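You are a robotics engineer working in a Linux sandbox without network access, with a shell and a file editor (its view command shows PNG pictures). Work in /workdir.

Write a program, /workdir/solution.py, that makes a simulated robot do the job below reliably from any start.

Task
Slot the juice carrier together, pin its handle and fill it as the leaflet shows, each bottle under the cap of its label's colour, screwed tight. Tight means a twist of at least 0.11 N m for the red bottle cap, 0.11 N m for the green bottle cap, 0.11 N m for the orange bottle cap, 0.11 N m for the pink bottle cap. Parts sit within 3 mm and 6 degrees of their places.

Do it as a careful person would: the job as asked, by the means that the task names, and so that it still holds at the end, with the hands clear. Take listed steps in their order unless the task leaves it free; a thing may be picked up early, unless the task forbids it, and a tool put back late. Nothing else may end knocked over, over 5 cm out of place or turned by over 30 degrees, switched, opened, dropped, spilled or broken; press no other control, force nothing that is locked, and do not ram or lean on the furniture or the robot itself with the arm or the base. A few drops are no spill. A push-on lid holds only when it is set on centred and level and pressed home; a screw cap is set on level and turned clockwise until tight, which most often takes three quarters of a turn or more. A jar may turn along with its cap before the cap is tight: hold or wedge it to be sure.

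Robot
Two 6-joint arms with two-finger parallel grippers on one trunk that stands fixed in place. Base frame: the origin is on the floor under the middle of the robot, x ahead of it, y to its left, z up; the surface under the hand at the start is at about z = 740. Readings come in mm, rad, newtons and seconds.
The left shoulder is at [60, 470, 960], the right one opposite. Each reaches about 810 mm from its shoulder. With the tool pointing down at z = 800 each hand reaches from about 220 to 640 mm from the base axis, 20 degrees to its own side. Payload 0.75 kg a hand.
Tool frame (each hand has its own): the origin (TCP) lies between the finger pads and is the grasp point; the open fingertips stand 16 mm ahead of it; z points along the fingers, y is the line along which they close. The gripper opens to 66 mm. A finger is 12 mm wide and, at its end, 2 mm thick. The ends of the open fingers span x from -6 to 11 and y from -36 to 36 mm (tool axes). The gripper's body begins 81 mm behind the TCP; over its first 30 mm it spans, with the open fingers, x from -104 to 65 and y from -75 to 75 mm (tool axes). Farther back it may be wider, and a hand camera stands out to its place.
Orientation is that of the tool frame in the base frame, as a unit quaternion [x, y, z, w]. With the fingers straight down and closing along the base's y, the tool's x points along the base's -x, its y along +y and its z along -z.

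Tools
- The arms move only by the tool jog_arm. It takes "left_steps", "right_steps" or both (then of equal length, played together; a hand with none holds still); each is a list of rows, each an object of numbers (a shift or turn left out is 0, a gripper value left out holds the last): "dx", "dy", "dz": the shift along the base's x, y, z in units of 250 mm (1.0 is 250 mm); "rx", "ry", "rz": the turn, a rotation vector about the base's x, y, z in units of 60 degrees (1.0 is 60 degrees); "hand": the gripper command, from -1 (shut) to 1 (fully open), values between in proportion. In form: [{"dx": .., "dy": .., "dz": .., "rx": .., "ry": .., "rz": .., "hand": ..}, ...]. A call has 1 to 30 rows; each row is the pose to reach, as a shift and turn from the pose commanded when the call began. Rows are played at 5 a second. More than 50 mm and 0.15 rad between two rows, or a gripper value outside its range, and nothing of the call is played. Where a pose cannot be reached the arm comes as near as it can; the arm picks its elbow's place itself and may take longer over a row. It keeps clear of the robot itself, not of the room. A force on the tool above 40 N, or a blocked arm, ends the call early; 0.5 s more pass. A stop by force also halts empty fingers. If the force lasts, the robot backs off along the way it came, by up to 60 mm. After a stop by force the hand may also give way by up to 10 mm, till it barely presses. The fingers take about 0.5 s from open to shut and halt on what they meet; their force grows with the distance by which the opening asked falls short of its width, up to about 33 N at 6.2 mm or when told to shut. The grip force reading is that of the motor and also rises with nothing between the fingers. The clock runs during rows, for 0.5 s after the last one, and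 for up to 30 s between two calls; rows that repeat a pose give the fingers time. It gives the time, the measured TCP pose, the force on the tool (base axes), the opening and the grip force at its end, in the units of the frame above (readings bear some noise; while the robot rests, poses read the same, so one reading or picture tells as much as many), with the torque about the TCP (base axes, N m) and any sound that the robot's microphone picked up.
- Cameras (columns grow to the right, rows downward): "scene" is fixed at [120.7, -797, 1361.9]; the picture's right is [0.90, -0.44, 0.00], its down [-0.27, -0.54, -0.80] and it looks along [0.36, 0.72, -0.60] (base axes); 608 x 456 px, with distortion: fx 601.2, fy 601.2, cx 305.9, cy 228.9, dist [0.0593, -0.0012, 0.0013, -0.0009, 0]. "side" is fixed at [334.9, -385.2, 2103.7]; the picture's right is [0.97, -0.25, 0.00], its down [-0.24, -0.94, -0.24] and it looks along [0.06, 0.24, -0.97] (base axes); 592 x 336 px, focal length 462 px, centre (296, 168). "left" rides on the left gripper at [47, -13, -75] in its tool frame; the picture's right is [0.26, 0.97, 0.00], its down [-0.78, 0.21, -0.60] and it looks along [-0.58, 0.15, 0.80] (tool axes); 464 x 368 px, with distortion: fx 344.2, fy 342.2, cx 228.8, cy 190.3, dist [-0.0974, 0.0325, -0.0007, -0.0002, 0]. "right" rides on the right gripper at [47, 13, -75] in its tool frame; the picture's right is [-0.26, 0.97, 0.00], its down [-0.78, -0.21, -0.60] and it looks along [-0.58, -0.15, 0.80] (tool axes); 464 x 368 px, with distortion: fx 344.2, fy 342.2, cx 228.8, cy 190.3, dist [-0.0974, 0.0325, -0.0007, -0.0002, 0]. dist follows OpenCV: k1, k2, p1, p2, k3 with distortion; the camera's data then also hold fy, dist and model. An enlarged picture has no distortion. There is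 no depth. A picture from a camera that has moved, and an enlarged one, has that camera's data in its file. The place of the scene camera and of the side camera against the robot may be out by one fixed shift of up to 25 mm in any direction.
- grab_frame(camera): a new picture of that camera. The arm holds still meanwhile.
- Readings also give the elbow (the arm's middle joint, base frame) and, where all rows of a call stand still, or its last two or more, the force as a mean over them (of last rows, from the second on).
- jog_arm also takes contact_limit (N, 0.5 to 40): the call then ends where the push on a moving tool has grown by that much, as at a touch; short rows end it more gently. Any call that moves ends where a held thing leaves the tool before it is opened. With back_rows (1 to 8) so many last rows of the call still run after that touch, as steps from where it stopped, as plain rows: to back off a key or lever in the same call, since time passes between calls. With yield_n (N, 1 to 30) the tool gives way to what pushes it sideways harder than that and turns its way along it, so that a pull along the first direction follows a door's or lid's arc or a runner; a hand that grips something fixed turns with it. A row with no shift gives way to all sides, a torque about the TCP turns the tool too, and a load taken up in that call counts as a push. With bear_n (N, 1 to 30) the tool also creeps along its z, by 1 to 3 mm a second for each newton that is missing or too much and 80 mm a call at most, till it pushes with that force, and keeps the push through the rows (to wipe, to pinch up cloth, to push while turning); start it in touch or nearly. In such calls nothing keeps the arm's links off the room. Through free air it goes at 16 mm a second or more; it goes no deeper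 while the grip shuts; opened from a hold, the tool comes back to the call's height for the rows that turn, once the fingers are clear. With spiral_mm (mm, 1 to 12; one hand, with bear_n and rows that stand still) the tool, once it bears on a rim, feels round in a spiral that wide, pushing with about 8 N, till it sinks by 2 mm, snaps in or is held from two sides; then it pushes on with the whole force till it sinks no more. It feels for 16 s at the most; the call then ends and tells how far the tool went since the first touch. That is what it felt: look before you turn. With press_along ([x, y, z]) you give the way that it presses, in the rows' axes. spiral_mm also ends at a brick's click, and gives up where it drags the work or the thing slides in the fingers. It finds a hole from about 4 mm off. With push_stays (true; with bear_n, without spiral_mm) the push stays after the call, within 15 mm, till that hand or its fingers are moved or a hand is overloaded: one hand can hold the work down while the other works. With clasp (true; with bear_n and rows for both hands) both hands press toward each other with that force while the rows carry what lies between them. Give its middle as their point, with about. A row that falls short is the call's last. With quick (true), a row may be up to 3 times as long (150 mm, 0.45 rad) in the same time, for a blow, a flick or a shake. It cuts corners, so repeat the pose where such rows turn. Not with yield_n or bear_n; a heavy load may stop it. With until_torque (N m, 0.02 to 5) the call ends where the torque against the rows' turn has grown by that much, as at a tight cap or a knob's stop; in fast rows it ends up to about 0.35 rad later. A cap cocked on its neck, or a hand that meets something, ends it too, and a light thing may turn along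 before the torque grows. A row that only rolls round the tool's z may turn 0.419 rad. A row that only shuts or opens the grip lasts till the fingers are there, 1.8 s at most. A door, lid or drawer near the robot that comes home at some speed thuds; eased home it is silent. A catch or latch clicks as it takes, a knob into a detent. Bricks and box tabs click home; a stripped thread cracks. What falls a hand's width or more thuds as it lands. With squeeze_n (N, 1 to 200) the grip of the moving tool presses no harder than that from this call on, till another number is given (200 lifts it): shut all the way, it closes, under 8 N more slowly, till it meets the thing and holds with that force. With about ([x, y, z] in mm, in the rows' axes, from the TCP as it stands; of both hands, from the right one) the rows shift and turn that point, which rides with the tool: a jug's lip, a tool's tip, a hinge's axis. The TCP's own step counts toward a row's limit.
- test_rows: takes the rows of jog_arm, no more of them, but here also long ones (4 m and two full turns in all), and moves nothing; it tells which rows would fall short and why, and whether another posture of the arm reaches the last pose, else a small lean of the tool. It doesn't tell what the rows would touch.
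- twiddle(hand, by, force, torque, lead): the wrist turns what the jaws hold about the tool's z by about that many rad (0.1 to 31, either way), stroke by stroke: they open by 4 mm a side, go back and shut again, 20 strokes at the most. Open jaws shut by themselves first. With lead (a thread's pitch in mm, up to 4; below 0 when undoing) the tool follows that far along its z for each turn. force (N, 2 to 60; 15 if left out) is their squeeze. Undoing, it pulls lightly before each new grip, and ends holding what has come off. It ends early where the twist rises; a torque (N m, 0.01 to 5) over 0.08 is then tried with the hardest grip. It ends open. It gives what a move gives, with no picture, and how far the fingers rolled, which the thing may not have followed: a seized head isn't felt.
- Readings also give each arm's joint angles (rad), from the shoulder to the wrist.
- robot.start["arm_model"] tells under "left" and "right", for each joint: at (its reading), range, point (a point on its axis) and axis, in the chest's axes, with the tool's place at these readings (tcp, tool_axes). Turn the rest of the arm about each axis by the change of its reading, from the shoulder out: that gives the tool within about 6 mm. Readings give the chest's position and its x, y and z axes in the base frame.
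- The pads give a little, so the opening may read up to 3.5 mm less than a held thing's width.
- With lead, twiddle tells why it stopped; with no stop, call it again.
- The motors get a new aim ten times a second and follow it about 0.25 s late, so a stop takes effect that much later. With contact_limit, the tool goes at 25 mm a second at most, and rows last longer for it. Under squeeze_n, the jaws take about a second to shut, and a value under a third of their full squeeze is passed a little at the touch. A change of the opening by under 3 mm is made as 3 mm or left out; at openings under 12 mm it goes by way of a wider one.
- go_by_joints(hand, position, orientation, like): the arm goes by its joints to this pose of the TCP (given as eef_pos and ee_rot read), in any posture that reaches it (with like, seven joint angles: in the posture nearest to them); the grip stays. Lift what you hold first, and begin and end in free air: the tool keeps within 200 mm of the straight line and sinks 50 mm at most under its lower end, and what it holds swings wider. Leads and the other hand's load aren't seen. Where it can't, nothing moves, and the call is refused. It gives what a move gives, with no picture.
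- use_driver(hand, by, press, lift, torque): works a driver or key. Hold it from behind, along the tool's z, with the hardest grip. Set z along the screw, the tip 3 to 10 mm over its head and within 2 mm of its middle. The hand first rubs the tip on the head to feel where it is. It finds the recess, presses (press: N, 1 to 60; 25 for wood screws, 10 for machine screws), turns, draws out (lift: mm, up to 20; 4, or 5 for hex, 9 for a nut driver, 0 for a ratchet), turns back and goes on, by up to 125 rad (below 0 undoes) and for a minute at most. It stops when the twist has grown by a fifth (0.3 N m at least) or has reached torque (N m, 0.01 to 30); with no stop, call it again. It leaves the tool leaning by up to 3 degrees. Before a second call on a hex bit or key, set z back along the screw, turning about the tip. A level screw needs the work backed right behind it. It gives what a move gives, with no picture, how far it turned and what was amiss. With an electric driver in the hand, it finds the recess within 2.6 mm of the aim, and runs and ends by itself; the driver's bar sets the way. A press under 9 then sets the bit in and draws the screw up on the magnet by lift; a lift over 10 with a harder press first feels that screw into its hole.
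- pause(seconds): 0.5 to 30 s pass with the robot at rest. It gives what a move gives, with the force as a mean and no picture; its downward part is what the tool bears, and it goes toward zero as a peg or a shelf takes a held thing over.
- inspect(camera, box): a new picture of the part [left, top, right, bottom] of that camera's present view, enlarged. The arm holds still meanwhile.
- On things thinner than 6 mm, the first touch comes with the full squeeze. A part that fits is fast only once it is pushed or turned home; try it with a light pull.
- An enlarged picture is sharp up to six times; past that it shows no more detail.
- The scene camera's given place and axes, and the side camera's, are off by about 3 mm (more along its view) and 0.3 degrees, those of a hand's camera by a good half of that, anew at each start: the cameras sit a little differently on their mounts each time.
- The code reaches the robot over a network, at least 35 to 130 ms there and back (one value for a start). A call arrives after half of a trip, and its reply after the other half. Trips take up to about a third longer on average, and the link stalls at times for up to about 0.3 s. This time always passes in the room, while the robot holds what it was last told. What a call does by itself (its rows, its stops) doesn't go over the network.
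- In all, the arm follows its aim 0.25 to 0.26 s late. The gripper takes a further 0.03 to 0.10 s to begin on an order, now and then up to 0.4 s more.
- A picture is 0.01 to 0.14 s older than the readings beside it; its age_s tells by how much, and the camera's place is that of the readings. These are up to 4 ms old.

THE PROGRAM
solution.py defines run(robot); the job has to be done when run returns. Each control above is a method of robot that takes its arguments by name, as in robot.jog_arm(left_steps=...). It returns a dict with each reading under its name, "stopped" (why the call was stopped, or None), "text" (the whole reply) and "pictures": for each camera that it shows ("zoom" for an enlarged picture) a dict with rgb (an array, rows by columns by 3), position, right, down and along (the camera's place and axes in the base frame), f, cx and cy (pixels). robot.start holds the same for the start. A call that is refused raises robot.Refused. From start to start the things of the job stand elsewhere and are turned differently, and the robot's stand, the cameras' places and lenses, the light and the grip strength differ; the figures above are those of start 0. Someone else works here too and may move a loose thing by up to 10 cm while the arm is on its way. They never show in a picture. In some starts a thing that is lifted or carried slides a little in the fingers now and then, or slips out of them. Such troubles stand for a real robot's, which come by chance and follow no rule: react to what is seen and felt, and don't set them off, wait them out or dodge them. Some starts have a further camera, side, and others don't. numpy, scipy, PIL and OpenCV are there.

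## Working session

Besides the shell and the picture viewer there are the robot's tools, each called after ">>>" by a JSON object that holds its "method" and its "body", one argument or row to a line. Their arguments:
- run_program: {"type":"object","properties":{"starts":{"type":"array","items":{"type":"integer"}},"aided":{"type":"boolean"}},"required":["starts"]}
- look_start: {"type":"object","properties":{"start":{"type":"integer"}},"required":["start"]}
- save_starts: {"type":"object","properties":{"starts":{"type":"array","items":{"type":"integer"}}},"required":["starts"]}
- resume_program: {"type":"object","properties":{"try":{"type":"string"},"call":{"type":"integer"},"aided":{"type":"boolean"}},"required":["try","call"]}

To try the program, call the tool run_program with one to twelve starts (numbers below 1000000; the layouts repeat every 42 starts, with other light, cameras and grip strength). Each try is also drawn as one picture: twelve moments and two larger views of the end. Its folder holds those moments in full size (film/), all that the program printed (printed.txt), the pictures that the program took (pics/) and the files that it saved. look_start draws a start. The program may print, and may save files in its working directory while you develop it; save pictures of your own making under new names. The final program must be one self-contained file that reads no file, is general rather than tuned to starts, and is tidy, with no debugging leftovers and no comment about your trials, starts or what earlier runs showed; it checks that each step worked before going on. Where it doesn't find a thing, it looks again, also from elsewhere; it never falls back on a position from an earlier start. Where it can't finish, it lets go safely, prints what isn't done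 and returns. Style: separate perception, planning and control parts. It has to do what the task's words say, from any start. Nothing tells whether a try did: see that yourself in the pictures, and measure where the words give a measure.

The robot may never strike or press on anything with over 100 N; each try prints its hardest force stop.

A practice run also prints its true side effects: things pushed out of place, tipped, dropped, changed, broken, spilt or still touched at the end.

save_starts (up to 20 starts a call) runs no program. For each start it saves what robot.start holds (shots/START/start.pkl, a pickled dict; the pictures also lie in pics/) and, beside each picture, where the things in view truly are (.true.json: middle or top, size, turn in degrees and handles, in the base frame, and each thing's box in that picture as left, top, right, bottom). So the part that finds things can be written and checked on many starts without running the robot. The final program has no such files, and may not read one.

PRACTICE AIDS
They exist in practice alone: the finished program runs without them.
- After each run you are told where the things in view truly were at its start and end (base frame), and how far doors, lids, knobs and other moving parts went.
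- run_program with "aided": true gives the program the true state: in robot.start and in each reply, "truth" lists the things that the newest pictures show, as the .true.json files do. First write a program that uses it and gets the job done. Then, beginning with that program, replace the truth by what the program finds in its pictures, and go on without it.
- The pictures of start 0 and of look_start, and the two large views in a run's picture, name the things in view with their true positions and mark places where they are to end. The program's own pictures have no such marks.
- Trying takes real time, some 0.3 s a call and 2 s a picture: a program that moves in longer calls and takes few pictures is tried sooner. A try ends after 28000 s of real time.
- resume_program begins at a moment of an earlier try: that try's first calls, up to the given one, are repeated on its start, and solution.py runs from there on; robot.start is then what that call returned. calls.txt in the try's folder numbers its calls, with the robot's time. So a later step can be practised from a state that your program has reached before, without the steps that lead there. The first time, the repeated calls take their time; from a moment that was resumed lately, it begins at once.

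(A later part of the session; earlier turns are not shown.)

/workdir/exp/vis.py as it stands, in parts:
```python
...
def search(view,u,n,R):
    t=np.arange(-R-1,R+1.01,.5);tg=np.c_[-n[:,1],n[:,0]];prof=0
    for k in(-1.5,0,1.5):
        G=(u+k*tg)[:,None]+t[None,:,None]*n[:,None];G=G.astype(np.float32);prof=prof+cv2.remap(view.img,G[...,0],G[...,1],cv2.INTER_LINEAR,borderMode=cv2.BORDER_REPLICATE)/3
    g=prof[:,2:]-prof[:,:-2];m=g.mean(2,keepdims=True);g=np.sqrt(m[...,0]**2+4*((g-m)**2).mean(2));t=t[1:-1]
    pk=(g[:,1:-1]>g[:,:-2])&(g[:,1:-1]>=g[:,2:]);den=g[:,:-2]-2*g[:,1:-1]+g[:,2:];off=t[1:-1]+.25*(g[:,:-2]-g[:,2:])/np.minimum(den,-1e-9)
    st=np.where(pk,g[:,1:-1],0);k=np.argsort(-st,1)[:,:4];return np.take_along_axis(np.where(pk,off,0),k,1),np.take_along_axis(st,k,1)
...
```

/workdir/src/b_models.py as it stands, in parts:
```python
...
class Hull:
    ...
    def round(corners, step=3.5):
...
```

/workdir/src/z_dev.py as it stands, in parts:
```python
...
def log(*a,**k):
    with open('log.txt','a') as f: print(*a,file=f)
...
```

```bash
cd /workdir && awk '/== step 15/,/== step 18/' runs/045_start71/log.txt | grep -v "top colour\|adv\|close_in\|width" | cut -c1-190 | head -70; grep "^site\|^found\|^trapped" runs/045_start71/log.txt
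```

```text
== step 15 standing the red bottle in its cell call 806 t 1086.6 real 1146 peak MB 401 now 296 cpu 147
plan red bottle (right 1.48 28.00 42 0.00 [])
#73 c813 sight red bottle right+scene m0.81/183 [1.3 2.4 1.0 | -0.0 -0.0 0.0] sd [0.6 0.3 0.6] colour 0.84
#74 c830 load red bottle right+scene+side m0.89/179 [0.4 0.5 1.1 | -0.1 0.1 -0.0] sd [0.3 0.2 0.3] m0.95/1422 [-1.3 -0.1 -0.7 | 0.4 0.1 0.2] sd [0.2 0.2 0.2]
#75 c833 load red bottle right+scene m0.90/173 [-0.3 0.2 0.4 | -0.1 -0.1 -0.0] sd [0.3 0.3 0.3] m0.93/937 [-0.0 -0.6 -0.6 | 0.1 0.2 0.0] sd [0.2 0.2 0.2]
#76 c860 seat red bottle right+scene+side m0.80/194 [-0.3 -0.3 1.4 | 0.0 -0.4 -0.0] sd [0.2 0.1 0.2] m0.95/1674 [-0.7 0.5 0.1 | 0.4 0.0 -0.0] sd [0.1 0.1 0.1]
MISFIT red bottle [-0.7 -1.0 1.0 | 0.2 -0.1 0.0]
== step 16 standing the green bottle in its cell call 860 t 1150.0 real 1193 peak MB 401 now 296 cpu 149
plan green bottle (right 0.55 12.00 42 0.00 [])
#77 c866 sight green bottle right+scene m0.83/230 [-0.3 -0.2 0.7 | 0.0 -0.1 -0.0] sd [0.4 0.2 0.6] colour 0.92
   !c876 jog_arm stopped in row 18 (right hand): the held thing left the tool; the commanded pose is now the measured one ['heard: thud', 'stopped in row 18 (right hand): the held thing left
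TROUBLE 0 Missing('the green bottle is not where it should be') 876 (follow) (send)
resumed 1175.70 [ 0.6 -0.1  0.7]
match 0.95
#78 c883 relocate floor scene+side+scene m0.00/0 [-0.3 -1.5 0.0 | 0.0 0.0 0.1] sd [0. 0. 0.]
sure 0.05
fallen? 0.20
#79 c887 relocate green bottle scene+side+scene
sure 0.05
fallen? 0.20
#80 c889 relocate green bottle right
sure 0.00
fallen? 0.20
#81 c892 relocate green bottle left
sure 0.00
fallen? 0.18
#82 c895 relocate green bottle right
sure 0.00
fallen? 0.18
#83 c898 relocate green bottle left
sure 0.00
fallen? 0.80
#84 c906 relocate green bottle left+left+left m0.00/0 [-185.7 9.4 19.0 | 44.6 81.7 -44.6] sd [0. 0. 0.]
plan green bottle None
TROUBLE 1 OutOfReach('there is no room to set the green bottle down') 908 (transfer) (berth)
match 0.95
#85 c913 relocate floor scene+side+scene m0.00/0 [0.1 0.1 0.0 | 0.0 0.0 -0.0] sd [0. 0. 0.]
site 6 [ 356.6 -148. ] -74.42 from [375.8 -80.6] -119.42
drag plan (right 0.57 9 [])
drag plan (right 0.57 9 [])
#86 c919 sight floor right+scene m0.97/1416 [0.7 0.1 -0.1 | 0.2 0.1 -0.0] sd [0.1 0.1 0.2] colour 1
drag None [-6.1 3.3 -1.3 | -0.5 -0.4 0.3]
drag None [1.8 -0.6 -1.4 | -0.5 -0.2 -0.7]
dragged None [1.4 1.6 -0.3 | -0.1 -0.0 -0.4]
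#87 c937 sight floor right+scene+side m0.97/1759 [1.3 -0.6 0.4 | 0.3 0.1 0.1] sd [0.1 0.1 0.2] colour 1
plan green bottle None
plan green bottle (left 6.27 45.00 42 0 [])
#88 c944 sight green bottle left+side m0.82/239 [-1.3 -0.2 -2.3 | 0.0 0.3 -0.5] sd [0.7 0.2 0.2] colour 0.83
#89 c958 load green bottle left+scene+side m0.94/210 [0.8 -0.2 -0.3 | -0.0 -0.4 -0.0] sd [0.2 0.3 0.7]
plan green bottle (right 0.98 20.00 42 0.00 [])
#90 c975 sight green bottle right+scene m0.83/221 [-1.8 -2.2 0.1 | 0.3 0.2 -0.0] sd [0.5 0.2 0.5] colour 0.77
again 0.83 0.95 0.82 0.96 [-0.2 -0.2 0.1 | -0.9 0.3 -0.0]
#91 c988 load green bottle right+scene m0.83/186 [-0.3 -0.2 0.1 | -0.9 0.3 0.0] sd [0.2 0.2 0.2] m0.95/820 [-0.7 1.3 -0.5 | 0.2 0.0 -0.0] sd [0.1 0.2 0.2]
again 0.84 0.97 0.84 0.97 [-0.2 -0.2 0.3 | -0.3 -0.1 0.0]
#92 c991 load green bottle right+scene m0.84/143 [-0.2 -0.2 0.3 | -0.3 -0.1 -0.0] sd [0.3 0.2 0.3] m0.97/805 [-0.2 -0.3 -0.4 | 0.2 0.0 -0.0] sd [0.1 0.2 0.2]
#93 c1016 seat green bottle right+scene m0.68/115 [-0.5 2.5 1.0 | 0.2 -0.2 -0.0] sd [0.2 0.1 0.3] m0.96/897 [-0.2 0.1 0.5 | 0.2 0.2 -0.0] sd [0.1 0.2 0.2]
MISFIT green bottle [-0.5 2.4 0.2 | -0.0 -0.2 0.0]
== step 17 screwing the orange cap on call 1016 t 1370.8 real 1361 peak MB 401 now 336 cpu 176
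#94 c1020 seat orange bottle right+scene m0.90/199 [3.1 -1.0 2.3 | 0.0 0.3 0.1] sd [0.1 0.2 0.3] m0.94/1534 [1.6 -0.4 0.7 | 0.3 -0.1 0.1] sd [0.1 0.1 0.2]
MISFIT orange bottle [2.9 -3.5 1.5 | -0.0 -0.0 -0.0]
moved? pink cap ['scene', 'side']
sure 0.00
#95 c1028 relocate pink cap scene+side+scene
sure 0.00
#96 c1030 relocate pink cap right
sure 0.00
#97 c1033 relocate pink cap left
sure 0.00
#98 c1036 relocate pink cap right
sure 0.00
found orange bottle 0.73 [ 432.6 -153.8]
found pink bottle 0.74 [561.3 174.1]
found red bottle 0.79 [ 661.6 -175.1]
found green bottle 0.74 [291.2 -59.1]
found orange cap 0.82 [ 286.9 -291.3]
found pink cap 0.90 [ 528.4 -185.8]
found red cap 0.86 [ 323.2 -127.4]
found green cap 0.83 [ 252.6 -212.2]
found pin 0.94 [307.6  28.2]
found pin 0.90 [570.9  63.4]
site 6 [434.4   8.4] -89.92 from [434.4   8.4] -89.92
site 3 [435.    9.1] -89.99 from [435.    9.1] -89.99
site 3 [434.2   8.5] -90.02 from [434.2   8.5] -90.02
site 6 [372.6 -84. ] -119.84 from [433.6  10.8] -89.84
site 6 [ 356.6 -148. ] -74.42 from [375.8 -80.6] -119.42
```

View /workdir/runs/045_start71/film.png

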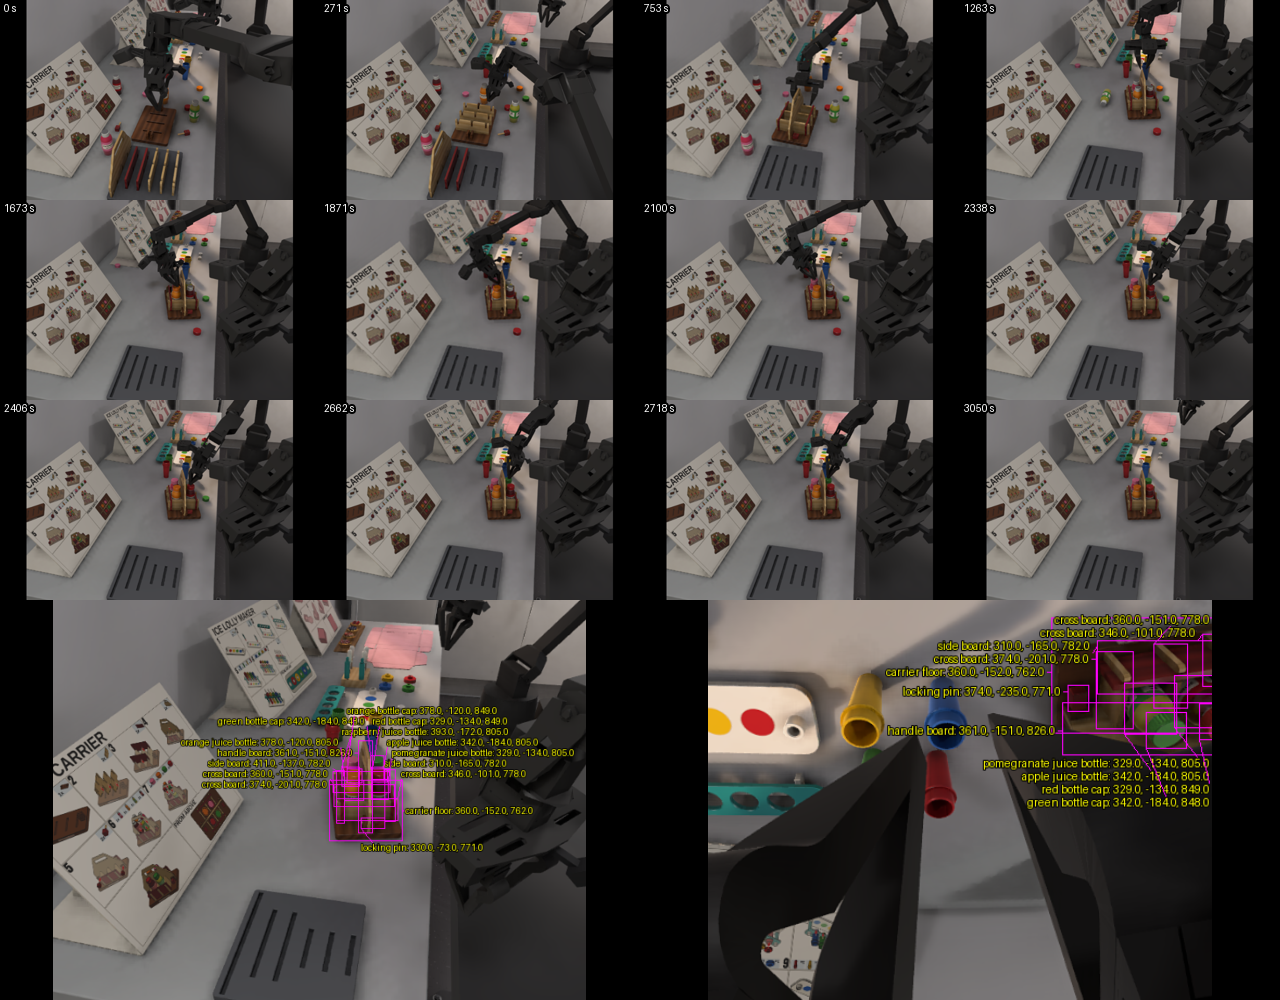

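```bash
cd /workdir && awk '/moved\? pink cap/,/== step 20/' runs/045_start71/log.txt | grep -v "top colour\|adv\|close_in\|wring\|TRUE\|!c" | cut -c1-170 | head -60
```

```text
moved? pink cap ['scene', 'side']
sure 0.00
#95 c1028 relocate pink cap scene+side+scene
sure 0.00
#96 c1030 relocate pink cap right
sure 0.00
#97 c1033 relocate pink cap left
sure 0.00
#98 c1036 relocate pink cap right
sure 0.00
#99 c1039 relocate pink cap left
sure 0.62
#100 c1047 relocate pink cap left+left+left m0.00/0 [230.6 -237.3 0.0 | 0.0 0.0 0.0] sd [0. 0. 0.]
plan orange cap (right 1.63 12.00 46 0.00 [])
#101 c1052 sight orange cap right+scene m0.91/123 [0.8 0.6 -0.0 | 0.0 -0.1 0.0] sd [0.2 0.2 0.7] colour 0.97
width 29.40
#102 c1065 load orange cap right+scene m0.91/76 [0.3 -0.4 0.1 | 0.6 2.4 0.0] sd [0.2 0.2 0.3] m0.98/899 [-1.6 -0.3 0.7 | 0.3 -0.0 -0.1] sd [0.1 0.1 0.3]
#103 c1065 host orange bottle right+scene m0.88/182 [0.5 -0.9 0.9 | -0.8 -0.7 0.0] sd [0.2 0.3 0.5]
#104 c1068 load orange cap right+scene m0.90/78 [-0.1 -0.1 -0.1 | 0.9 1.0 -0.0] sd [0.2 0.2 0.3] m0.94/991 [-0.0 -0.3 0.7 | 0.1 -0.0 0.0] sd [0.1 0.1 0.2]
#105 c1068 host orange bottle right+scene m0.92/154 [-0.3 0.7 1.2 | -0.3 -0.0 0.0] sd [0.2 0.3 0.5]
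#106 c1086 seat orange cap right+scene m0.84/102 [0.9 -2.4 2.9 | -0.3 1.3 0.0] sd [0.2 0.3 0.3] m0.94/1226 [-0.6 -0.1 0.8 | 0.0 -0.2 0.0] sd [0.1 0.1 0.2]
cap at [-5.1 -4.   4.8] 1.37 strokes right 3.32 22.00 35.00
#107 c1185 seat orange cap right+scene m0.94/94 [0.6 3.7 -1.0 | 2.6 1.2 -0.0] sd [0.2 0.3 0.3] m0.95/1216 [0.1 0.0 1.0 | 0.3 -0.1 -0.0] sd [0.1 0.1 0.2]
down? -1.12 2.67
== step 18 tightening the orange cap call 1185 t 1620.7 real 1617 peak MB 401 now 336 cpu 180
#108 c1189 seat orange cap right+scene m0.95/102 [0.3 -0.8 0.8 | 0.0 0.0 0.0] sd [0.1 0.2 0.3] m0.91/214 [0.1 0.2 0.8 | 0.3 -0.0 0.1] sd [0.2 0.1 0.3]
cap at [-2.2 -4.2 -0.1] 0.28 strokes right 3.58 22.00 35.00
nudge miss [-0.4 -0.  -2.3] by [7.4 3.4]
#109 c1208 sight orange cap right+scene m0.86/100 [0.4 -0.2 0.5 | 1.9 -0.0 -0.0] sd [0.3 0.3 0.8] colour 1
#110 c1217 sight orange cap right+scene m0.92/79 [-0.0 -0.9 0.4 | -0.1 1.0 -0.0] sd [0.2 0.4 0.8] colour 1
#111 c1226 sight orange cap right+scene m0.90/83 [0.4 -0.1 0.3 | 0.1 1.3 -0.0] sd [0.2 0.3 0.7] colour 1
#112 c1237 sight orange cap right+scene m0.96/82 [0.7 0.2 0.4 | -0.2 0.7 0.0] sd [0.2 0.3 0.7] colour 1
#113 c1246 sight orange cap right+scene m0.89/82 [0.1 -0.1 0.4 | -0.1 0.9 -0.0] sd [0.2 0.3 0.7] colour 1
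#114 c1257 sight orange cap right+scene m0.98/84 [0.1 -0.0 0.5 | -0.2 0.8 0.0] sd [0.2 0.3 0.7] colour 1
#115 c1266 sight orange cap right+scene m0.94/81 [0.4 -0.3 0.4 | -0.2 0.6 0.0] sd [0.2 0.3 0.7] colour 1
#116 c1277 sight orange cap right+scene m0.96/85 [0.3 -0.6 0.5 | -0.1 0.7 -0.0] sd [0.2 0.3 0.7] colour 1
== step 19 screwing the pink cap on call 1288 t 1766.9 real 1798 peak MB 401 now 336 cpu 183
#117 c1292 seat pink bottle right+scene m0.82/185 [1.0 2.1 1.3 | 0.6 -0.2 -0.1] sd [0.1 0.2 0.3] m0.93/1477 [1.1 0.1 0.6 | -0.2 -0.7 -0.1] sd [0.1 0.1 0.2]
MISFIT pink bottle [2.9 -2.2 0.5 | -0.1 0.0 -0.0]
plan pink cap (right 3.78 36.00 46 0.00 [])
#118 c1300 sight pink cap right+scene+side m0.96/148 [1.4 -0.5 2.8 | 0.0 0.1 0.0] sd [0.6 0.2 0.5] colour 0.94
width 29.40
#119 c1314 load pink cap right+scene m0.90/82 [1.1 0.5 -0.2 | -0.4 -1.2 0.0] sd [0.3 0.2 0.2] m0.97/535 [-1.6 -0.3 0.7 | -0.4 -0.0 -0.1] sd [0.2 0.1 0.1]
#120 c1314 host pink bottle right+scene m0.74/136 [0.6 0.0 1.1 | -0.0 0.6 -0.0] sd [0.5 0.6 0.4]
#121 c1317 load pink cap right+scene m0.89/83 [0.3 0.1 -0.4 | -0.7 -1.8 0.0] sd [0.3 0.2 0.2] m0.98/529 [0.2 -0.1 0.5 | -0.4 -0.1 0.0] sd [0.2 0.1 0.1]
#122 c1317 host pink bottle right+scene m0.80/120 [-0.2 -0.0 1.6 | 0.1 0.5 0.0] sd [0.5 0.6 0.4]
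#123 c1335 seat pink cap right+scene+side m0.83/140 [-0.9 0.5 2.1 | -0.3 1.4 0.1] sd [0.2 0.2 0.3] m0.92/1559 [-0.0 0.2 0.5 | -0.4 -1.0 0.1] sd [0.1 0.1 0.2]
cap at [ 0.3 -3.2  3.8] 2.16 strokes right 3.14 28.00 40.00
#124 c1423 seat pink cap right+scene+side m0.82/143 [-0.1 -1.4 -0.7 | 2.0 1.9 -0.0] sd [0.2 0.2 0.3] m0.95/1547 [-0.0 0.5 0.6 | -0.1 -0.3 -0.1] sd [0.1 0.1 0.2]
down? -0.45 2.62
== step 20 tightening the pink cap call 1423 t 1968.1 real 2049 peak MB 401 now 336 cpu 187
```

```bash
cd /workdir && cat > t33.py <<'EOF'
import re,glob,numpy as np
for f in sorted(glob.glob('runs/04[125]*/log.txt')):
    s=open(f).read()
    for blk in s.split('== step ')[1:]:
        if 'tightening' not in blk[:30]: continue
        col=blk.split()[3]
        rel=[float(x) for x in re.findall(r' rel (-?[\d.]+)',blk)]
        by=[float(x) for x in re.findall(r' byaw (-?[\d.]+)',blk)]
        w=re.findall(r'wring (-?[\d.]+) (-?[\d.]+) (-?[\d.]+)',blk)
        st=re.search(r'strokes (\w+) \S+ (\S+) (\S+)',blk)
        if not w: continue
        w=np.array(w,float)
        d=lambda a:(np.array(a)+180)%360-180
        print(f[5:16],'%-6s'%col,st.group(1)[0],st.group(2)[:2],st.group(3)[:2],'n%2d'%len(w),'rel',(d(np.array(rel)-rel[0])[1:9].astype(int) if rel else ''),'idle %.2f'%np.median(w[:,1]),'met',' '.join('%d'%round(x*100) for x in w[:14,2]))
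EOF
python t33.py | grep -v pink | tail -48
```

```text
041_start53 red    l 28 50 n 5 rel [-11 -14 -14 -14 -14] idle -0.07 met 14 13 17 3 17
041_start53 green  r 28 40 n 4 rel [-11 -18 -18 -19] idle 0.04 met 8 29 25 31
041_start54 orange r 28 30 n 4 rel [ -4 -10 -10 -10] idle 0.00 met 17 7 29 17
041_start54 red    l 28 45 n 4 rel [  0 -10 -18 -19 -19] idle 0.04 met 16 22 26 26
041_start54 green  r 16 45 n 5 rel [ -7 -12 -12 -12 -12] idle -0.01 met 12 21 -2 14 25
041_start55 orange r 22 35 n 8 rel [ -9 -10 -11 -11 -10 -11 -11 -11] idle -0.01 met 5 2 7 8 12 14 13 8
041_start55 red    r 22 50 n 5 rel [ -7  -8 -12 -13 -12] idle 0.06 met 16 24 36 25 33
041_start55 green  r 16 45 n 8 rel [-12 -16 -15 -15 -16 -16 -15 -16] idle 0.06 met -11 -6 12 9 20 6 8 17
041_start56 orange r 16 35 n 8 rel [ -6  -6  -7  -8  -8  -8 -10 -10] idle 0.01 met 8 7 15 12 9 19 12 10
041_start56 red    r 22 45 n 4 rel [-14 -14 -18 -17] idle 0.07 met 29 33 5 14
041_start56 green  r 16 45 n22 rel [-17 -16 -17 -17 -17 -17 -16 -17] idle 0.05 met -17 5 -7 1 -8 1 3 6 -2 3 13 2 1 2
041_start61 orange r 16 35 n 5 rel [ -9 -13 -12 -13 -14] idle 0.03 met 21 14 14 12 16
041_start61 red    l 28 55 n 4 rel [-14 -14 -14 -14] idle 0.05 met 20 16 18 22
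041_start61 green  r 22 50 n 4 rel [-14 -14 -19 -20] idle -0.06 met 9 -5 17 23
042_start52 orange r 16 25 n 8 rel [-3 -6 -6 -6 -7 -7 -6 -6] idle 0.01 met 10 10 16 11 15 13 14 15
042_start52 red    l 28 40 n 4 rel [-9 -8 -8 -9 -9] idle 0.02 met 25 18 22 12
042_start52 green  r 28 45 n 4 rel [ -7 -12 -13 -17] idle 0.03 met 0 20 25 20
042_start59 orange r 16 30 n 8 rel [-5 -7 -8 -8 -7 -9 -9 -9] idle 0.01 met 16 13 12 9 11 13 6 8
042_start59 red    r 22 45 n 4 rel [ -9 -10 -11 -14] idle 0.09 met 13 29 29 37
042_start59 green  r 16 45 n 6 rel [-15 -15 -16 -15 -16 -16] idle 0.06 met 7 31 12 12 8 19
042_start64 orange r 22 35 n 4 rel [ -5 -10 -11 -12] idle 0.01 met 18 21 20 19
042_start64 red    l 22 50 n 7 rel [ -8  -8  -8  -8 -12 -12 -12 -12] idle 0.02 met -20 18 15 11 16 8 16
042_start64 green  r 16 35 n 4 rel [-14 -14 -13 -14 -14 -14] idle 0.04 met 12 19 30 3
042_start65 orange r 28 30 n 4 rel [ -8 -11 -10 -11] idle -0.01 met 25 32 27 26
042_start65 red    l 22 50 n 4 rel [ -7 -15 -16 -15] idle -0.02 met 13 -1 26 22
042_start65 green  r 16 40 n 4 rel [-16 -15 -15 -16] idle 0.02 met 8 24 10 20
042_start67 orange r 22 30 n 4 rel [ -7 -10 -11 -11] idle -0.01 met 16 19 15 23
045_start55 orange r 22 35 n 5 rel [ -7  -8  -9 -13 -13] idle -0.02 met 12 5 -7 18 22
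045_start55 red    r 16 45 n11 rel [-12 -13 -13 -16 -16 -16 -16 -16] idle -0.01 met 2 1 3 -1 9 14 -1 -2 8 -5 25
045_start55 green  r 22 30 n70 rel [ -9 -15 -15 -14 -15 -15 -15 -14] idle 0.02 met -1 -4 4 1 -11 3 4 -10 1 3 -1 2 -10 0
045_start64 orange r 22 30 n 4 rel [-5 -5 -6 -8] idle 0.01 met 21 21 19 17
045_start64 red    r 28 40 n 4 rel [-12 -16 -16 -20] idle 0.02 met 26 29 32 34
045_start64 green  r 22 40 n 4 rel [-18 -18 -18 -18 -18] idle 0.02 met 13 26 12 25
045_start66 orange r 28 40 n 4 rel [-10 -11 -17 -17] idle -0.04 met 11 17 42 19
045_start66 red    r 28 35 n 4 rel [-13 -13 -13 -13] idle 0.01 met 21 25 24 17
045_start66 green  r 28 35 n 8 rel [ -3  -8  -8  -8  -8  -9  -9 -10] idle 0.01 met 12 7 23 3 15 14 14 18
045_start68 orange r 28 30 n 4 rel [-7 -7 -7 -8] idle -0.01 met 20 17 28 18
045_start68 red    l 28 55 n 8 rel [-2 -3 -6 -6 -7 -6 -6 -6] idle 0.01 met 11 5 5 10 17 13 14 9
045_start68 green  r 16 35 n 5 rel [-14 -14 -15 -14 -15] idle 0.04 met 26 16 12 14 29
045_start69 orange l 28 45 n 8 rel [-15 -19 -20 -20 -20 -20 -20 -20] idle 0.01 met 10 12 -11 15 16 13 20 17
045_start69 red    l 28 40 n 4 rel [ -9 -10 -11 -14] idle -0.04 met 44 42 36 29
045_start69 green  r 28 45 n 9 rel [-14 -18 -17 -17 -18 -18 -17 -17] idle 0.03 met -17 -8 10 8 2 13 10 -4 12
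045_start71 orange r 22 35 n 8 rel [-3 -3 -3 -4 -4 -5 -5 -5] idle 0.01 met 15 8 9 12 10 15 12 14
045_start71 red    r 22 45 n 5 rel [ -6  -8 -10 -11 -13] idle 0.02 met 14 17 15 8 30
045_start71 green  r 16 30 n 7 rel [-19 -18 -19 -19 -18 -19 -19] idle 0.05 met 12 8 10 28 2 7 16
045_start72 orange r 22 40 n 6 rel [ -9 -10 -10 -11 -12 -11] idle 0.01 met 13 15 14 15 19 18
045_start72 red    r 22 50 n 4 rel [-3 -7 -6 -7] idle 0.00 met 21 17 9 8
045_start72 green  r 28 25 n 4 rel [-10 -14 -15 -14] idle 0.06 met -9 14 37 20
```

```bash
cd /workdir && ls -la exp *.md *.txt 2>/dev/null | head -40; grep -l "until_torque\|twiddle" exp/*.py *.py 2>/dev/null; ls runs | tr '\n' ' '
```

```text
exp:
total 100
drwxr-xr-x  2 agent agent 4096 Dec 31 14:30 .
drwxr-xr-x 11 agent agent 4096 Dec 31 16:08 ..
-rw-r--r--  1 agent agent 4981 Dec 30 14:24 arm.py
-rw-r--r--  1 agent agent 3852 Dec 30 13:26 base.py
-rw-r--r--  1 agent agent 1390 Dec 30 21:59 body.py
-rw-r--r--  1 agent agent 3369 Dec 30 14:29 c1.py
-rw-r--r--  1 agent agent 1981 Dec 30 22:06 cap1.py
-rw-r--r--  1 agent agent 2184 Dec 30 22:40 cap2.py
-rw-r--r--  1 agent agent 2089 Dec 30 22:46 cap3.py
-rw-r--r--  1 agent agent 1881 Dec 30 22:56 cap4.py
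-rw-r--r--  1 agent agent 2645 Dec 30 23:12 cap5.py
-rw-r--r--  1 agent agent 3090 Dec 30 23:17 cap6.py
-rw-r--r--  1 agent agent 2150 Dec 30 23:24 cap7.py
-rw-r--r--  1 agent agent 1208 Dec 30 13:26 e1.py
-rw-r--r--  1 agent agent 1247 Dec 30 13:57 e2.py
-rw-r--r--  1 agent agent 1416 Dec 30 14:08 e3.py
-rw-r--r--  1 agent agent  804 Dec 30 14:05 e4.py
-rw-r--r--  1 agent agent 1781 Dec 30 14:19 e5.py
-rw-r--r--  1 agent agent 1372 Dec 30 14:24 e6.py
-rw-r--r--  1 agent agent  254 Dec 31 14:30 f67.py
-rw-r--r--  1 agent agent  495 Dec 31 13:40 look66.py
-rw-r--r--  1 agent agent 6688 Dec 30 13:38 vis.py
-rw-r--r--  1 agent agent 1097 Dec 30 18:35 x1.py
exp/cap1.py
exp/cap2.py
exp/cap7.py
exp/e5.py
solution.py
003_start0 004_start0 005_start11 006_start11 007_start11 008_start11 009_start11 010_start11 011_start11 012_start0 012_start1 012_start11 012_start14 012_start17 012_start21 012_start24 012_start27 012_start28 012_start31 012_start4 012_start8 013_start0 014_start0 014_start11 015_start0 016_start0 016_start11 016_start21 017_start0 017_start11 017_start21 017_start4 018_start0 019_start0 020_start21 021_start21 022_start21 023_start21 024_start21 025_start21 026_start21 027_start21 028_start21 029_start1 029_start14 029_start21 029_start24 029_start28 029_start31 030_start1 030_start2 030_start28 030_start3 030_start31 030_start5 031_start1 031_start2 031_start28 031_start3 031_start31 031_start5 032_start10 032_start12 032_start13 032_start15 032_start16 032_start18 032_start6 032_start7 032_start9 033_start19 033_start20 033_start22 033_start23 033_start25 033_start26 033_start29 033_start30 034_start10 034_start15 034_start18 034_start6 034_start9 035_start15 035_start16 035_start2 035_start20 035_start3 035_start9 037_start46 037_start48 037_start49 037_start50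 037_start52 037_start53 037_start60 037_start61 038_start46 039_start46 040_start46 040_start48 040_start50 040_start52 040_start53 040_start60 040_start61 041_start42 041_start52 041_start53 041_start54 041_start55 041_start56 041_start61 042_start52 042_start55 042_start59 042_start64 042_start65 042_start66 042_start67 043_start66 044_start67 045_start55 045_start64 045_start66 045_start68 045_start69 045_start71 045_start72 
```

```bash
cd /workdir && cat exp/cap7.py; echo ------; cat exp/cap2.py; for r in 020 021 022 023 024 025 026 027 028; do echo "== $r"; cat runs/${r}_start21/log.txt runs/${r}_start21/printed.txt 2>/dev/null | grep -v "^#" | cut -c1-170 | tail -12; done | head -120
```

```text
def tr(name):
    t=[v for k,v in DEV['truth'].items() if name in k];return t[0] if t else None
def experiment(job):
    sc=job.scene;bottle,cap=sc.first('bottle','orange'),sc.first('cap','orange')
    plan=job.plan;arm=job.arms[plan.side];C=sc.carrier.T.copy();place=CELLS['orange'];cell=C@place
    flip=int(plan.grip[1,1]<0)
    def truth(tag):
        job.eyes.snap(arm.side);c,b,f=tr('orange bottle cap'),tr('orange juice'),tr('floor')
        note(tag,'| cap',c['centre'],c['yaw'],'b',b['centre'][:2],b['yaw'],b['tilt'],'rel',wrap(c['yaw']-b['yaw'],360),f['centre'][:2])
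        return np.array(b['centre'])
    def mt():
        sent=NOMINAL[arm.side].solve(arm.sent);r=job.link.readings
        return '%d/%.0f F%s'%(1000*np.array(r[arm.side+'_moment'])@arm.T[:3,2],1000*(sent[5]-arm.q[5]),np.array(r[arm.side+'_ft_force']).round())
    axis=job.axis.copy();axis[2]+=14;b0=truth('start');off=axis[:2]-b0[:2];y0=yaw_of(cell)
    arm.glide(shift(0,0,25)@arm.T,4);arm.grip(22)
    def stroke(tilt,roll,a,b,P,th=None):
        g=spin(X*roll*DEG)@grip_at((3,0,0),tilt,flip,0)
        top=lambda yaw,up=0: flat(*axis[:2],y0+yaw*DEG,axis[2]+up)@g
        arm.glide(top(a,6),20);arm.glide(top(a,4),20);arm.settle(top(a,4),.8,2,Z);arm.glide(top(a,1),2)
        q=arm.chain.solve(top(a,1));st=arm.follow([q]*6,False,np.outer([.2,.4,.6,.8,1,1],-Z*P));m0=mt()
        if st: note('press stop',st[:60])
        st=arm.follow(arm.chain.solve(np.array([top(y,1) for y in np.linspace(a,b,int(abs(b-a)/3)+1)[1:]])),False,-Z*P,exact=True,**({'until_torque':th} if th else {}))
        y=wrap(yaw_of(arm.T@inv(g))-y0)/DEG;m1=mt();ms=arm.miss(top(y))
        arm.glide(top(y,5),3,free=False)
        c=truth('%s %s %s P%d to %.0f %s | %s | %s %s'%(tilt,roll,th,P,y,st and st[:46],m0,m1,ms))
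        axis[:2]=c[:2]+off
    for k in range(3): stroke(12,0,-18,18,18)
    for k in range(5): stroke(12,0,18,-18,18,.15)
    for tilt,roll,P,th in((12,1.5,18,.15),(12,-1.5,18,.15),(22,0,18,.15),(22,1.5,18,.15),(22,-1.5,18,.15),(30,0,18,.15),(12,0,14,.15),(12,0,22,.2)):
        note('==');stroke(12,0,-18,18,22)
        for k in range(3): stroke(tilt,roll,18,-18,P,th)
------
def tr(name):
    t=[v for k,v in DEV['truth'].items() if name in k];return t[0] if t else None
def experiment(job):
    sc=job.scene;bottle,cap=sc.first('bottle','orange'),sc.first('cap','orange')
    plan=plan_strokes(sc,job.chains,bottle,cap)
    arm=job.arms[plan.side];axis=cap.T[:3,3].copy()
    tool=lambda yaw: flat(*axis[:2],yaw,axis[2])@plan.grip
    job.hover(arm,tool(plan.start)@shift(0,0,-APPROACH),42)
    seen=job.sight(arm,cap);axis=seen[:3,3].copy()
    job.close_in(arm,tool(plan.start))
    def truth(tag):
        job.eyes.snap(arm.side);c,b,f=tr('orange bottle cap'),tr('orange juice'),tr('floor')
        note(tag,'cap',c['centre'],c['yaw'],'bottle',b['centre'],b['yaw'],b['tilt'],'rel',wrap(c['yaw']-b['yaw'],360),f['centre'],f['yaw'])
    for k in range(12):
        arm.grip(0)
        st=job.swing(arm,axis,plan.grip,plan.start,plan.start-plan.sweep,free=False,push=-Z*8,until_torque=.08)
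        y=plan.start+wrap(yaw_of(arm.T@inv(plan.grip))-plan.start)
        arm.follow([arm.target]*2,False)
        arm.grip(CAP_OPENING)
        job.swing(arm,axis,plan.grip,y,plan.start)
        truth('%d %s'%(k,st))
        axis[2]-=.33
    job.plan,job.axis=plan,axis;save(job,50)
    mid=plan.start-plan.sweep/2;inward=unit((sc.carrier.T[:3,3]-axis)*[1,1,0])
    for P,F in((3,0),(10,0),(8,4),(8,7),(8,10)):
        for th in (.03,.05,.08,.11,.14,.18,.22):
            arm.glide(tool(mid+10*DEG));arm.settle(tool(mid+10*DEG),.8,2)
            arm.grip(0);push=-Z*P+inward*F;at=axis+inward*(6 if F else 0)
            arm.follow(arm.chain.solve(np.array([flat(*at[:2],mid+10*DEG,at[2])@plan.grip]*3)),False,push)
            ys=np.linspace(mid+10*DEG,mid-12*DEG,10)
            st=arm.follow(arm.chain.solve(np.array([flat(*at[:2],y,at[2])@plan.grip for y in ys])),False,push,exact=True,until_torque=th)
            r=job.link.readings;C=arm.T@inv(plan.grip);y=mid+wrap(yaw_of(C)-mid)
            note('  ',P,F,th,bool(st),(y-mid)/DEG,C[:3,3]-axis,np.array(r[arm.side+'_ft_force']),'Mtool %.3f'%(np.array(r[arm.side+'_moment'])@arm.T[:3,2]))
            arm.glide(tool(y),3,free=False);arm.grip(CAP_OPENING)
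            truth('     ')
            if not st: break
== 020
   pressed yaw 0.65 [-0.1 -1.  -8.4] F [ 1.9  2.4 25.7] M -0.09 0.19 0.05 Mtool -0.003 w 29.00
   turned yaw -44.04 [-2.2 -5.5 -8.3] F [ 7.   4.3 18.2] M -0.17 0.16 0.32 Mtool -0.215 w 28.80
16 20 None cap [394.0, -123.0, 849.0] 23.00 bottle [394.0, -123.0, 805.0] 144.00 rel -121.00
   pressed yaw 0.13 [ 0.  -1.3 -8.1] F [ 0.7  0.7 24.4] M 0.02 0.19 0.03 Mtool -0.026 w 29.00
   turned yaw -44.01 [-3.4 -4.7 -8.1] F [ 6.5  5.2 18.6] M -0.07 0.15 0.29 Mtool -0.212 w 29.00
17 20 None cap [394.0, -123.0, 849.0] -27.00 bottle [394.0, -123.0, 805.0] 94.00 rel -121.00
   pressed yaw 0.08 [-0.6 -0.7 -0.1] F [ 7.8  6.8 20.8] M -0.08 0.30 0.06 Mtool -0.007 w 29.20
   turned yaw -44.13 [-2.2 -6.5 -6.6] F [ 8.1  4.7 20.2] M -0.17 0.14 0.35 Mtool -0.248 w 29.20
18 20 None cap [393.0, -124.0, 849.0] -71.00 bottle [393.0, -124.0, 805.0] 51.00 rel -122.00
   pressed yaw 0.22 [-1.  -1.1 -7.6] F [-1.4 -0.9 24.2] M 0.19 0.06 -0.10 Mtool 0.025 w 29.40
   turned yaw -43.65 [-3.5 -4.8 -7.4] F [ 6.9  4.5 20.1] M -0.08 0.06 0.37 Mtool -0.310 w 29.40
19 20 None cap [393.0, -125.0, 849.0] -116.00 bottle [393.0, -125.0, 805.0] 7.00 rel -123.00
== 021
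      cap [399.0, -122.0, 849.0] -145.00 bottle [399.0, -122.0, 805.0] -32.00 0 rel -113.00 [362.0, -132.0, 762.0] -124.00
   !c958 jog_arm stopped in row 5 (right hand): the torque grew by the amount asked; the commanded pose is now the measured one ['stopped in row 5 (right hand): the torqu
   10 0 0.05 True 3.65 [-1.3 -2.8 -1.3] [-10.3  -7.5   0. ] Mtool 0.073
      cap [401.0, -121.0, 849.0] -151.00 bottle [401.0, -121.0, 805.0] -38.00 0 rel -113.00 [362.0, -132.0, 762.0] -124.00
   10 0 0.08 False -11.76 [ 1.7 -2.  -0.5] [9.9 6.5 9.5] Mtool -0.151
      cap [403.0, -126.0, 849.0] -173.00 bottle [403.0, -126.0, 805.0] -58.00 0 rel -115.00 [362.0, -132.0, 762.0] -124.00
   8 4 0.03 False -10.57 [-7.1 -2.6 -0.6] [13.2  9.2  5.3] Mtool -0.304
      cap [402.0, -129.0, 849.0] 166.00 bottle [402.0, -129.0, 805.0] -78.00 0 rel -116.00 [362.0, -132.0, 762.0] -124.00
   8 7 0.03 False -10.47 [-10.4  -2.1  -0.5] [14.   9.5  6.5] Mtool -0.358
      cap [403.0, -126.0, 849.0] 143.00 bottle [403.0, -126.0, 805.0] -98.00 0 rel -119.00 [362.0, -132.0, 762.0] -124.00
   8 10 0.03 False -9.50 [-15.3  -0.3   0. ] [13.2 10.   8. ] Mtool -0.391
      cap [404.0, -125.0, 849.0] 121.00 bottle [404.0, -125.0, 805.0] -120.00 0 rel -119.00 [362.0, -132.0, 762.0] -124.00
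== 022
  back 0.050 0.066 0.059 cap [406.0, -113.0, 850.0] -132.00 bottle [402.0, -119.0, 807.0] -40.00 8 rel -92.00 [363.0, -132.0] -124.00
  10 -0.013 -0.003 0.013 [1.7 -2.1 -2.7 | 0.7 0.2 0.2] cap [405.0, -113.0, 850.0] -135.00 bottle [401.0, -118.0, 807.0] -44.00 9 rel -91.00 [363.0, -132.0] -124.00
  6 -0.001 -0.058 -0.020 [0.6 -2.6 -2.2 | 0.8 0.2 0.4] cap [405.0, -112.0, 850.0] -140.00 bottle [401.0, -117.0, 807.0] -47.00 8 rel -93.00 [363.0, -131.0] -124.00
  2 -0.027 0.032 0.022 [-0.1 -2.4 -1.9 | 0.9 0.1 0.4] cap [404.0, -112.0, 850.0] -144.00 bottle [400.0, -117.0, 807.0] -50.00 8 rel -94.00 [363.0, -131.0] -124.00
  -2 -0.006 -0.037 0.006 [-0.3 -2.1 -1.9 | 0.8 -0.0 0.4] cap [404.0, -112.0, 850.0] -148.00 bottle [400.0, -117.0, 807.0] -51.00 8 rel -97.00 [363.0, -131.0] -124.00
  -6 -0.072 -0.022 -0.003 [-0.3 -2.2 -1.8 | 0.7 -0.0 0.1] cap [404.0, -112.0, 850.0] -151.00 bottle [400.0, -117.0, 807.0] -52.00 8 rel -99.00 [363.0, -131.0] -124.00
  -10 -0.024 -0.021 -0.035 [-0.6 -2.1 -1.8 | 0.8 -0.1 0.2] cap [404.0, -111.0, 850.0] -156.00 bottle [400.0, -116.0, 807.0] -53.00 8 rel -103.00 [363.0, -131.0] -124.00
  -14 -0.060 -0.003 -0.029 [-0.6 -2.0 -1.7 | 0.9 -0.3 0.3] cap [404.0, -111.0, 850.0] -160.00 bottle [400.0, -116.0, 807.0] -54.00 8 rel -106.00 [363.0, -131.0] -124.00
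  -18 -0.049 -0.014 0.003 [-0.8 -2.2 -1.7 | 0.6 -0.3 0.3] cap [405.0, -111.0, 850.0] -164.00 bottle [401.0, -116.0, 807.0] -54.00 9 rel -110.00 [363.0, -131.0] -124.00
  -22 -0.057 -0.041 -0.039 [-0.9 -2.2 -1.7 | 0.4 -0.4 0.5] cap [405.0, -111.0, 850.0] -168.00 bottle [401.0, -116.0, 807.0] -56.00 9 rel -112.00 [363.0, -131.0] -124.00
  -26 -0.123 -0.031 -0.003 [-1.2 -2.1 -1.5 | 0.5 -0.5 0.3] cap [405.0, -111.0, 850.0] -172.00 bottle [401.0, -116.0, 807.0] -59.00 8 rel -113.00 [363.0, -131.0] -124.00
  end cap [397.0, -122.0, 849.0] -171.00 bottle [397.0, -122.0, 805.0] -58.00 0 rel -113.00 [363.0, -131.0] -124.00
== 023
0.014/-2.8 -0.035/-2.8 -0.026/-2.8 -0.016/-2.8 -0.026/-2.8 -0.026/-2.8 z -10.5 [-0.5 -3.2 21.8] cap [393.0, -124.0, 849.0] -122.00 bottle [393.0, -124.0, 805.0] -11.00 0 
-0.079/4.1 -0.039/2.4 -0.030/2.4 0.011/2.4 -0.039/2.4 -0.009/2.4 z -11.3 [-2.2 -4.5 21.7] cap [392.0, -125.0, 849.0] -123.00 bottle [392.0, -125.0, 805.0] -11.00 0 rel -1
-0.051/7.5 -0.041/7.8 -0.051/8.7 -0.041/8.8 0.000/7.9 -0.020/7.4 z -2.8 [ 6.6  5.5 21.8] cap [394.0, -123.0, 849.0] -123.00 bottle [394.0, -123.0, 805.0] -11.00 0 rel -11
0.099/-5.1 0.079/-5.1 0.139/-5.1 0.109/-5.1 0.059/-5.1 0.089/-5.0 z -9.6 [ 9.6  6.1 14.3] cap [393.0, -125.0, 849.0] -121.00 bottle [393.0, -125.0, 805.0] -8.00 0 rel -11
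== 26
-0.040/5.7 0.038/3.8 0.029/3.7 -0.002/3.7 z -1.6 [-6.8 -6.6 12.9] cap [394.0, -124.0, 849.0] -120.00 bottle [394.0, -124.0, 805.0] -8.00 0 rel -112.00 [362.0, -132.0] -12
-0.020/1.8 -0.010/3.5 -0.060/3.9 0.020/3.9 z -1.9 [9.4 9.1 4.7] cap [393.0, -124.0, 849.0] -120.00 bottle [393.0, -124.0, 805.0] -8.00 0 rel -112.00 [362.0, -132.0] -124.
-0.028/4.1 -0.078/4.1 -0.059/4.1 -0.050/4.1 -0.059/4.1 -0.061/4.1 z -10.2 [-3.4 -5.5 31.2] cap [392.0, -125.0, 849.0] -121.00 bottle [392.0, -125.0, 805.0] -9.00 0 rel -1
-0.088/5.1 -0.077/5.3 -0.098/5.1 -0.107/5.1 -0.088/5.1 -0.127/5.0 z -9.3 [ 5.9  4.2 24.1] cap [395.0, -121.0, 849.0] -124.00 bottle [395.0, -121.0, 805.0] -12.00 0 rel -1
0.009/-3.5 0.010/-3.4 0.000/-3.7 0.010/-3.4 -0.030/-3.4 0.010/-3.4 z -9.6 [ 6.6  4.1 22.3] cap [393.0, -124.0, 849.0] -127.00 bottle [393.0, -124.0, 805.0] -14.00 0 rel -
-0.086/3.8 -0.086/3.7 -0.058/3.7 -0.036/3.8 -0.047/3.9 -0.061/3.6 z -10.1 [-0.6 -2.1 18.7] cap [395.0, -122.0, 849.0] -125.00 bottle [395.0, -122.0, 805.0] -15.00 0 rel -
-0.109/1.9 -0.069/-0.0 -0.048/0.0 -0.059/-0.0 -0.029/-0.0 -0.065/-0.1 z -9.7 [ 2.4 -0.6 32.9] cap [392.0, -125.0, 849.0] -124.00 bottle [392.0, -125.0, 805.0] -15.00 0 re
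== 024
  lag [15.4 20.6 20.4 19.2 21.3 14.8 21.2 13.9 16.6 14.6 20.4 21.3 16.1 20.2 18.5 21.1 10.4 21.1 12.3 11.8 19.9 14.2 14.2 17.8 15.7 16.9 15.9]
  Fz 11.91 M loose -0.119 tight -0.142 lag 18.30 15.47
   held z [-2.4  1.8 -1.5] cap [447.0, -327.0, 832.0] -109.00 bottle [447.0, -327.0, 788.0] 12.00 0 rel -121.00
   free cap [447.0, -331.0, 832.0] -109.00 bottle [447.0, -331.0, 788.0] 11.00 0 rel -120.00
== 12
   held z [-2.  -0.8 -1.8] cap [449.0, -333.0, 832.0] -10.00 bottle [449.0, -333.0, 788.0] 111.00 0 rel -121.00
   free cap [448.0, -333.0, 832.0] -9.00 bottle [448.0, -333.0, 788.0] 112.00 0 rel -121.00
  M [ -19  -69 -129  -70 -140 -110  -70 -150 -208 -100 -100 -149 -160 -160 -170 -141 -180 -140  -90 -180 -150 -180  -22 -179 -151  -60   26]
  lag [ 9.6 18.7 21.9 19.8 20.  21.7 22.7 16.9 20.1 21.  19.  21.3 19.3 22.1 19.8 22.1 20.3 19.  14.2 16.3 19.6 22.6 14.1 25.6 21.2 16.  12.4]
  Fz 12.95 M loose -0.115 tight -0.119 lag 20.19 18.30
   held z [-5.3  1.  -4.6] cap [444.0, -327.0, 832.0] 145.00 bottle [444.0, -327.0, 788.0] -94.00 0 rel -121.00
   free cap [445.0, -329.0, 832.0] 145.00 bottle [445.0, -329.0, 788.0] -94.00 0 rel -121.00
== 025
   !c1088 jog_arm stopped in row 2 (right hand): the force on the tool passed its limit at 40 N (the readings are from after the stop); the commanded pose is now the meas
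  pressed cap [401.0, -129.0, 849.0] 113.00 bottle [401.0, -129.0, 805.0] -134.00 0 rel -113.00 [363.0, -131.0, 762.0] -124.00 w 21.80
  turned None 66/-1 [-11.3, -10.1, 31.1] cap [401.0, -129.0, 849.0] 146.00 bottle [401.0, -129.0, 805.0] -133.00 0 rel -81.00 [363.0, -131.0, 762.0] -124.00 w 21.80
  turned None -236/19 [9.5, 6.7, 26.3] cap [400.0, -130.0, 848.0] 102.00 bottle [400.0, -129.0, 805.0] -134.00 0 rel -124.00 [363.0, -131.0, 762.0] -124.00 w 21.80
== top 28
 cap [400.0, -129.0, 849.0] 102.00 bottle [400.0, -129.0, 805.0] -134.00 0 rel -124.00 [363.0, -131.0, 762.0] -124.00 w 21.80
   !c1101 jog_arm stopped in row 3 (right hand): the force on the tool passed its limit at 54 N (the readings are from after the stop); the commanded pose is now the meas
  pressed cap [402.0, -129.0, 849.0] 102.00 bottle [401.0, -129.0, 805.0] -134.00 1 rel -124.00 [363.0, -131.0, 762.0] -124.00 w 21.60
   !c1103 jog_arm stopped in row 4 (right hand): the force on the tool passed its limit at 40 N (the readings are from after the stop); the commanded pose is now the meas
  turned stopped in row 4 (right hand): the force on the tool passed its limit at 40 N (the readings are from after the stop); the commanded pose is now the measured one 
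   !c1105 jog_arm stopped in row 7 (right hand): the force on the tool passed its limit at 40 N (the readings are from after the stop); the commanded pose is now the meas
  turned stopped in row 7 (right hand): the force on the tool passed its limit at 40 N (the readings are from after the stop); the commanded pose is now the measured one 
== 026
    if 'experiment' in globals(): return experiment(job)
                                         ~~~~~~~~~~^^^^^
  File "solution.py", line 2646, in experiment
    for k in range(3): stroke(12,0,-18,18,18)
                       ~~~~~~^^^^^^^^^^^^^^^^
  File "solution.py", line 2639, in stroke
    q=arm.chain.solve(top(a,1));st=arm.follow([q]*6,False,np.outer([.2,.4,.6,.8,1,1],-Z*P));m0=mt()
                                   ~~~~~~~~~~^^^^^^^^^^^^^^^^^^^^^^^^^^^^^^^^^^^^^^^^^^^^^^
  File "solution.py", line 1776, in follow
    load = 0 if push is None else self.chain.jacobian(q)[:3].T @ push / 1000
                                  ~~~~~~~~~~~~~~~~~~~~~~~~~~~~~^~~~~~
ValueError: matmul: Input operand 1 has a mismatch in its core dimension 0, with gufunc signature (n?,k),(k,m?)->(n?,m?) (size 6 is different from 3)
== 027
12 0 None P22 to 17 None | 38/-13 F[ 1.  0. 36.] | 268/-19 F[-13.  -8.  33.] [-5.3 -0.5 -0.2] | cap [394.0, -128.0, 849.0] 66.00 b [394.0, -128.0] -164.00 0 rel -130.00 [
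12 0 0.15 P14 to -18 None | -29/5 F[ 6.  4. 25.] | -117/6 F[10.  8. 14.] [ 3.1 -2.5  0.4] | cap [397.0, -130.0, 849.0] 42.00 b [397.0, -130.0] 172.00 0 rel -130.00 [362.0
12 0 0.15 P14 to -17 None | -38/5 F[ 8.  5. 26.] | -163/11 F[ 9.  8. 15.] [-0.6  0.8  0.4] | cap [399.0, -132.0, 849.0] 29.00 b [399.0, -132.0] 160.00 0 rel -131.00 [362.
12 0 0.15 P14 to -17 None | -60/5 F[ 7.  5. 14.] | -217/6 F[ 4.  6. 13.] [-3.8  2.3  0.2] | cap [400.0, -131.0, 849.0] 19.00 b [400.0, -131.0] 150.00 0 rel -131.00 [362.0
==
   !c1232 jog_arm stopped in row 6 (right hand): the force on the tool passed its limit at 41 N (the readings are from after the stop); the commanded pose is now the meas
press stop stopped in row 6 (right hand): the force on the tool passed 
12 0 None P22 to 18 None | -19/0 F[-1. -1.  2.] | 126/-5 F[-10. -10.  30.] [ 2.6 -5.2 -0.4] | cap [398.0, -131.0, 849.0] 29.00 b [398.0, -131.0] 160.00 0 rel -131.00 [362
   !c1242 jog_arm stopped in row 6 (right hand): the torque grew by the amount asked; the commanded pose is now the measured one ['stopped in row 6 (right hand): the torq
12 0 0.2 P22 to 7 stopped in row 6 (right hand): the torque grew | -55/15 F[ 4.  2. 36.] | 37/0 F[-8. -7. -1.] [ 0.1 -2.5  0.9] | cap [399.0, -131.0, 849.0] 19.00 b [399.
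12 0 0.2 P22 to -16 None | -77/9 F[11. 10. 26.] | -374/23 F[12. 10. 27.] [-2.1  1.7 -0.2] | cap [399.0, -132.0, 849.0] 3.00 b [399.0, -132.0] 136.00 0 rel -133.00 [362.0,
12 0 0.2 P22 to -16 None | -103/5 F[ 6.  5. 37.] | -360/30 F[11. 12. 25.] [-2.9  1.6 -0.2] | cap [399.0, -132.0, 849.0] -11.00 b [399.0, -132.0] 122.00 0 rel -133.00 [362
== 028
  File "solution.py", line 2515, in transfer
    elif self.take(thing, plan):
         ~~~~~~~~~^^^^^^^^^^^^^
  File "solution.py", line 2060, in take
    self.close_in(arm, tool(plan.lean))
    ~~~~~~~~~~~~~^^^^^^^^^^^^^^^^^^^^^^
  File "solution.py", line 2044, in close_in
    raise Trouble('the fingers met something on their way in')
<run_path>.Trouble: the fingers met something on their way in

FAILED screwing the green cap tight <run_path>.Trouble: the fingers met something on their way in
== end call 1548 t 2170.8 real 1165
```

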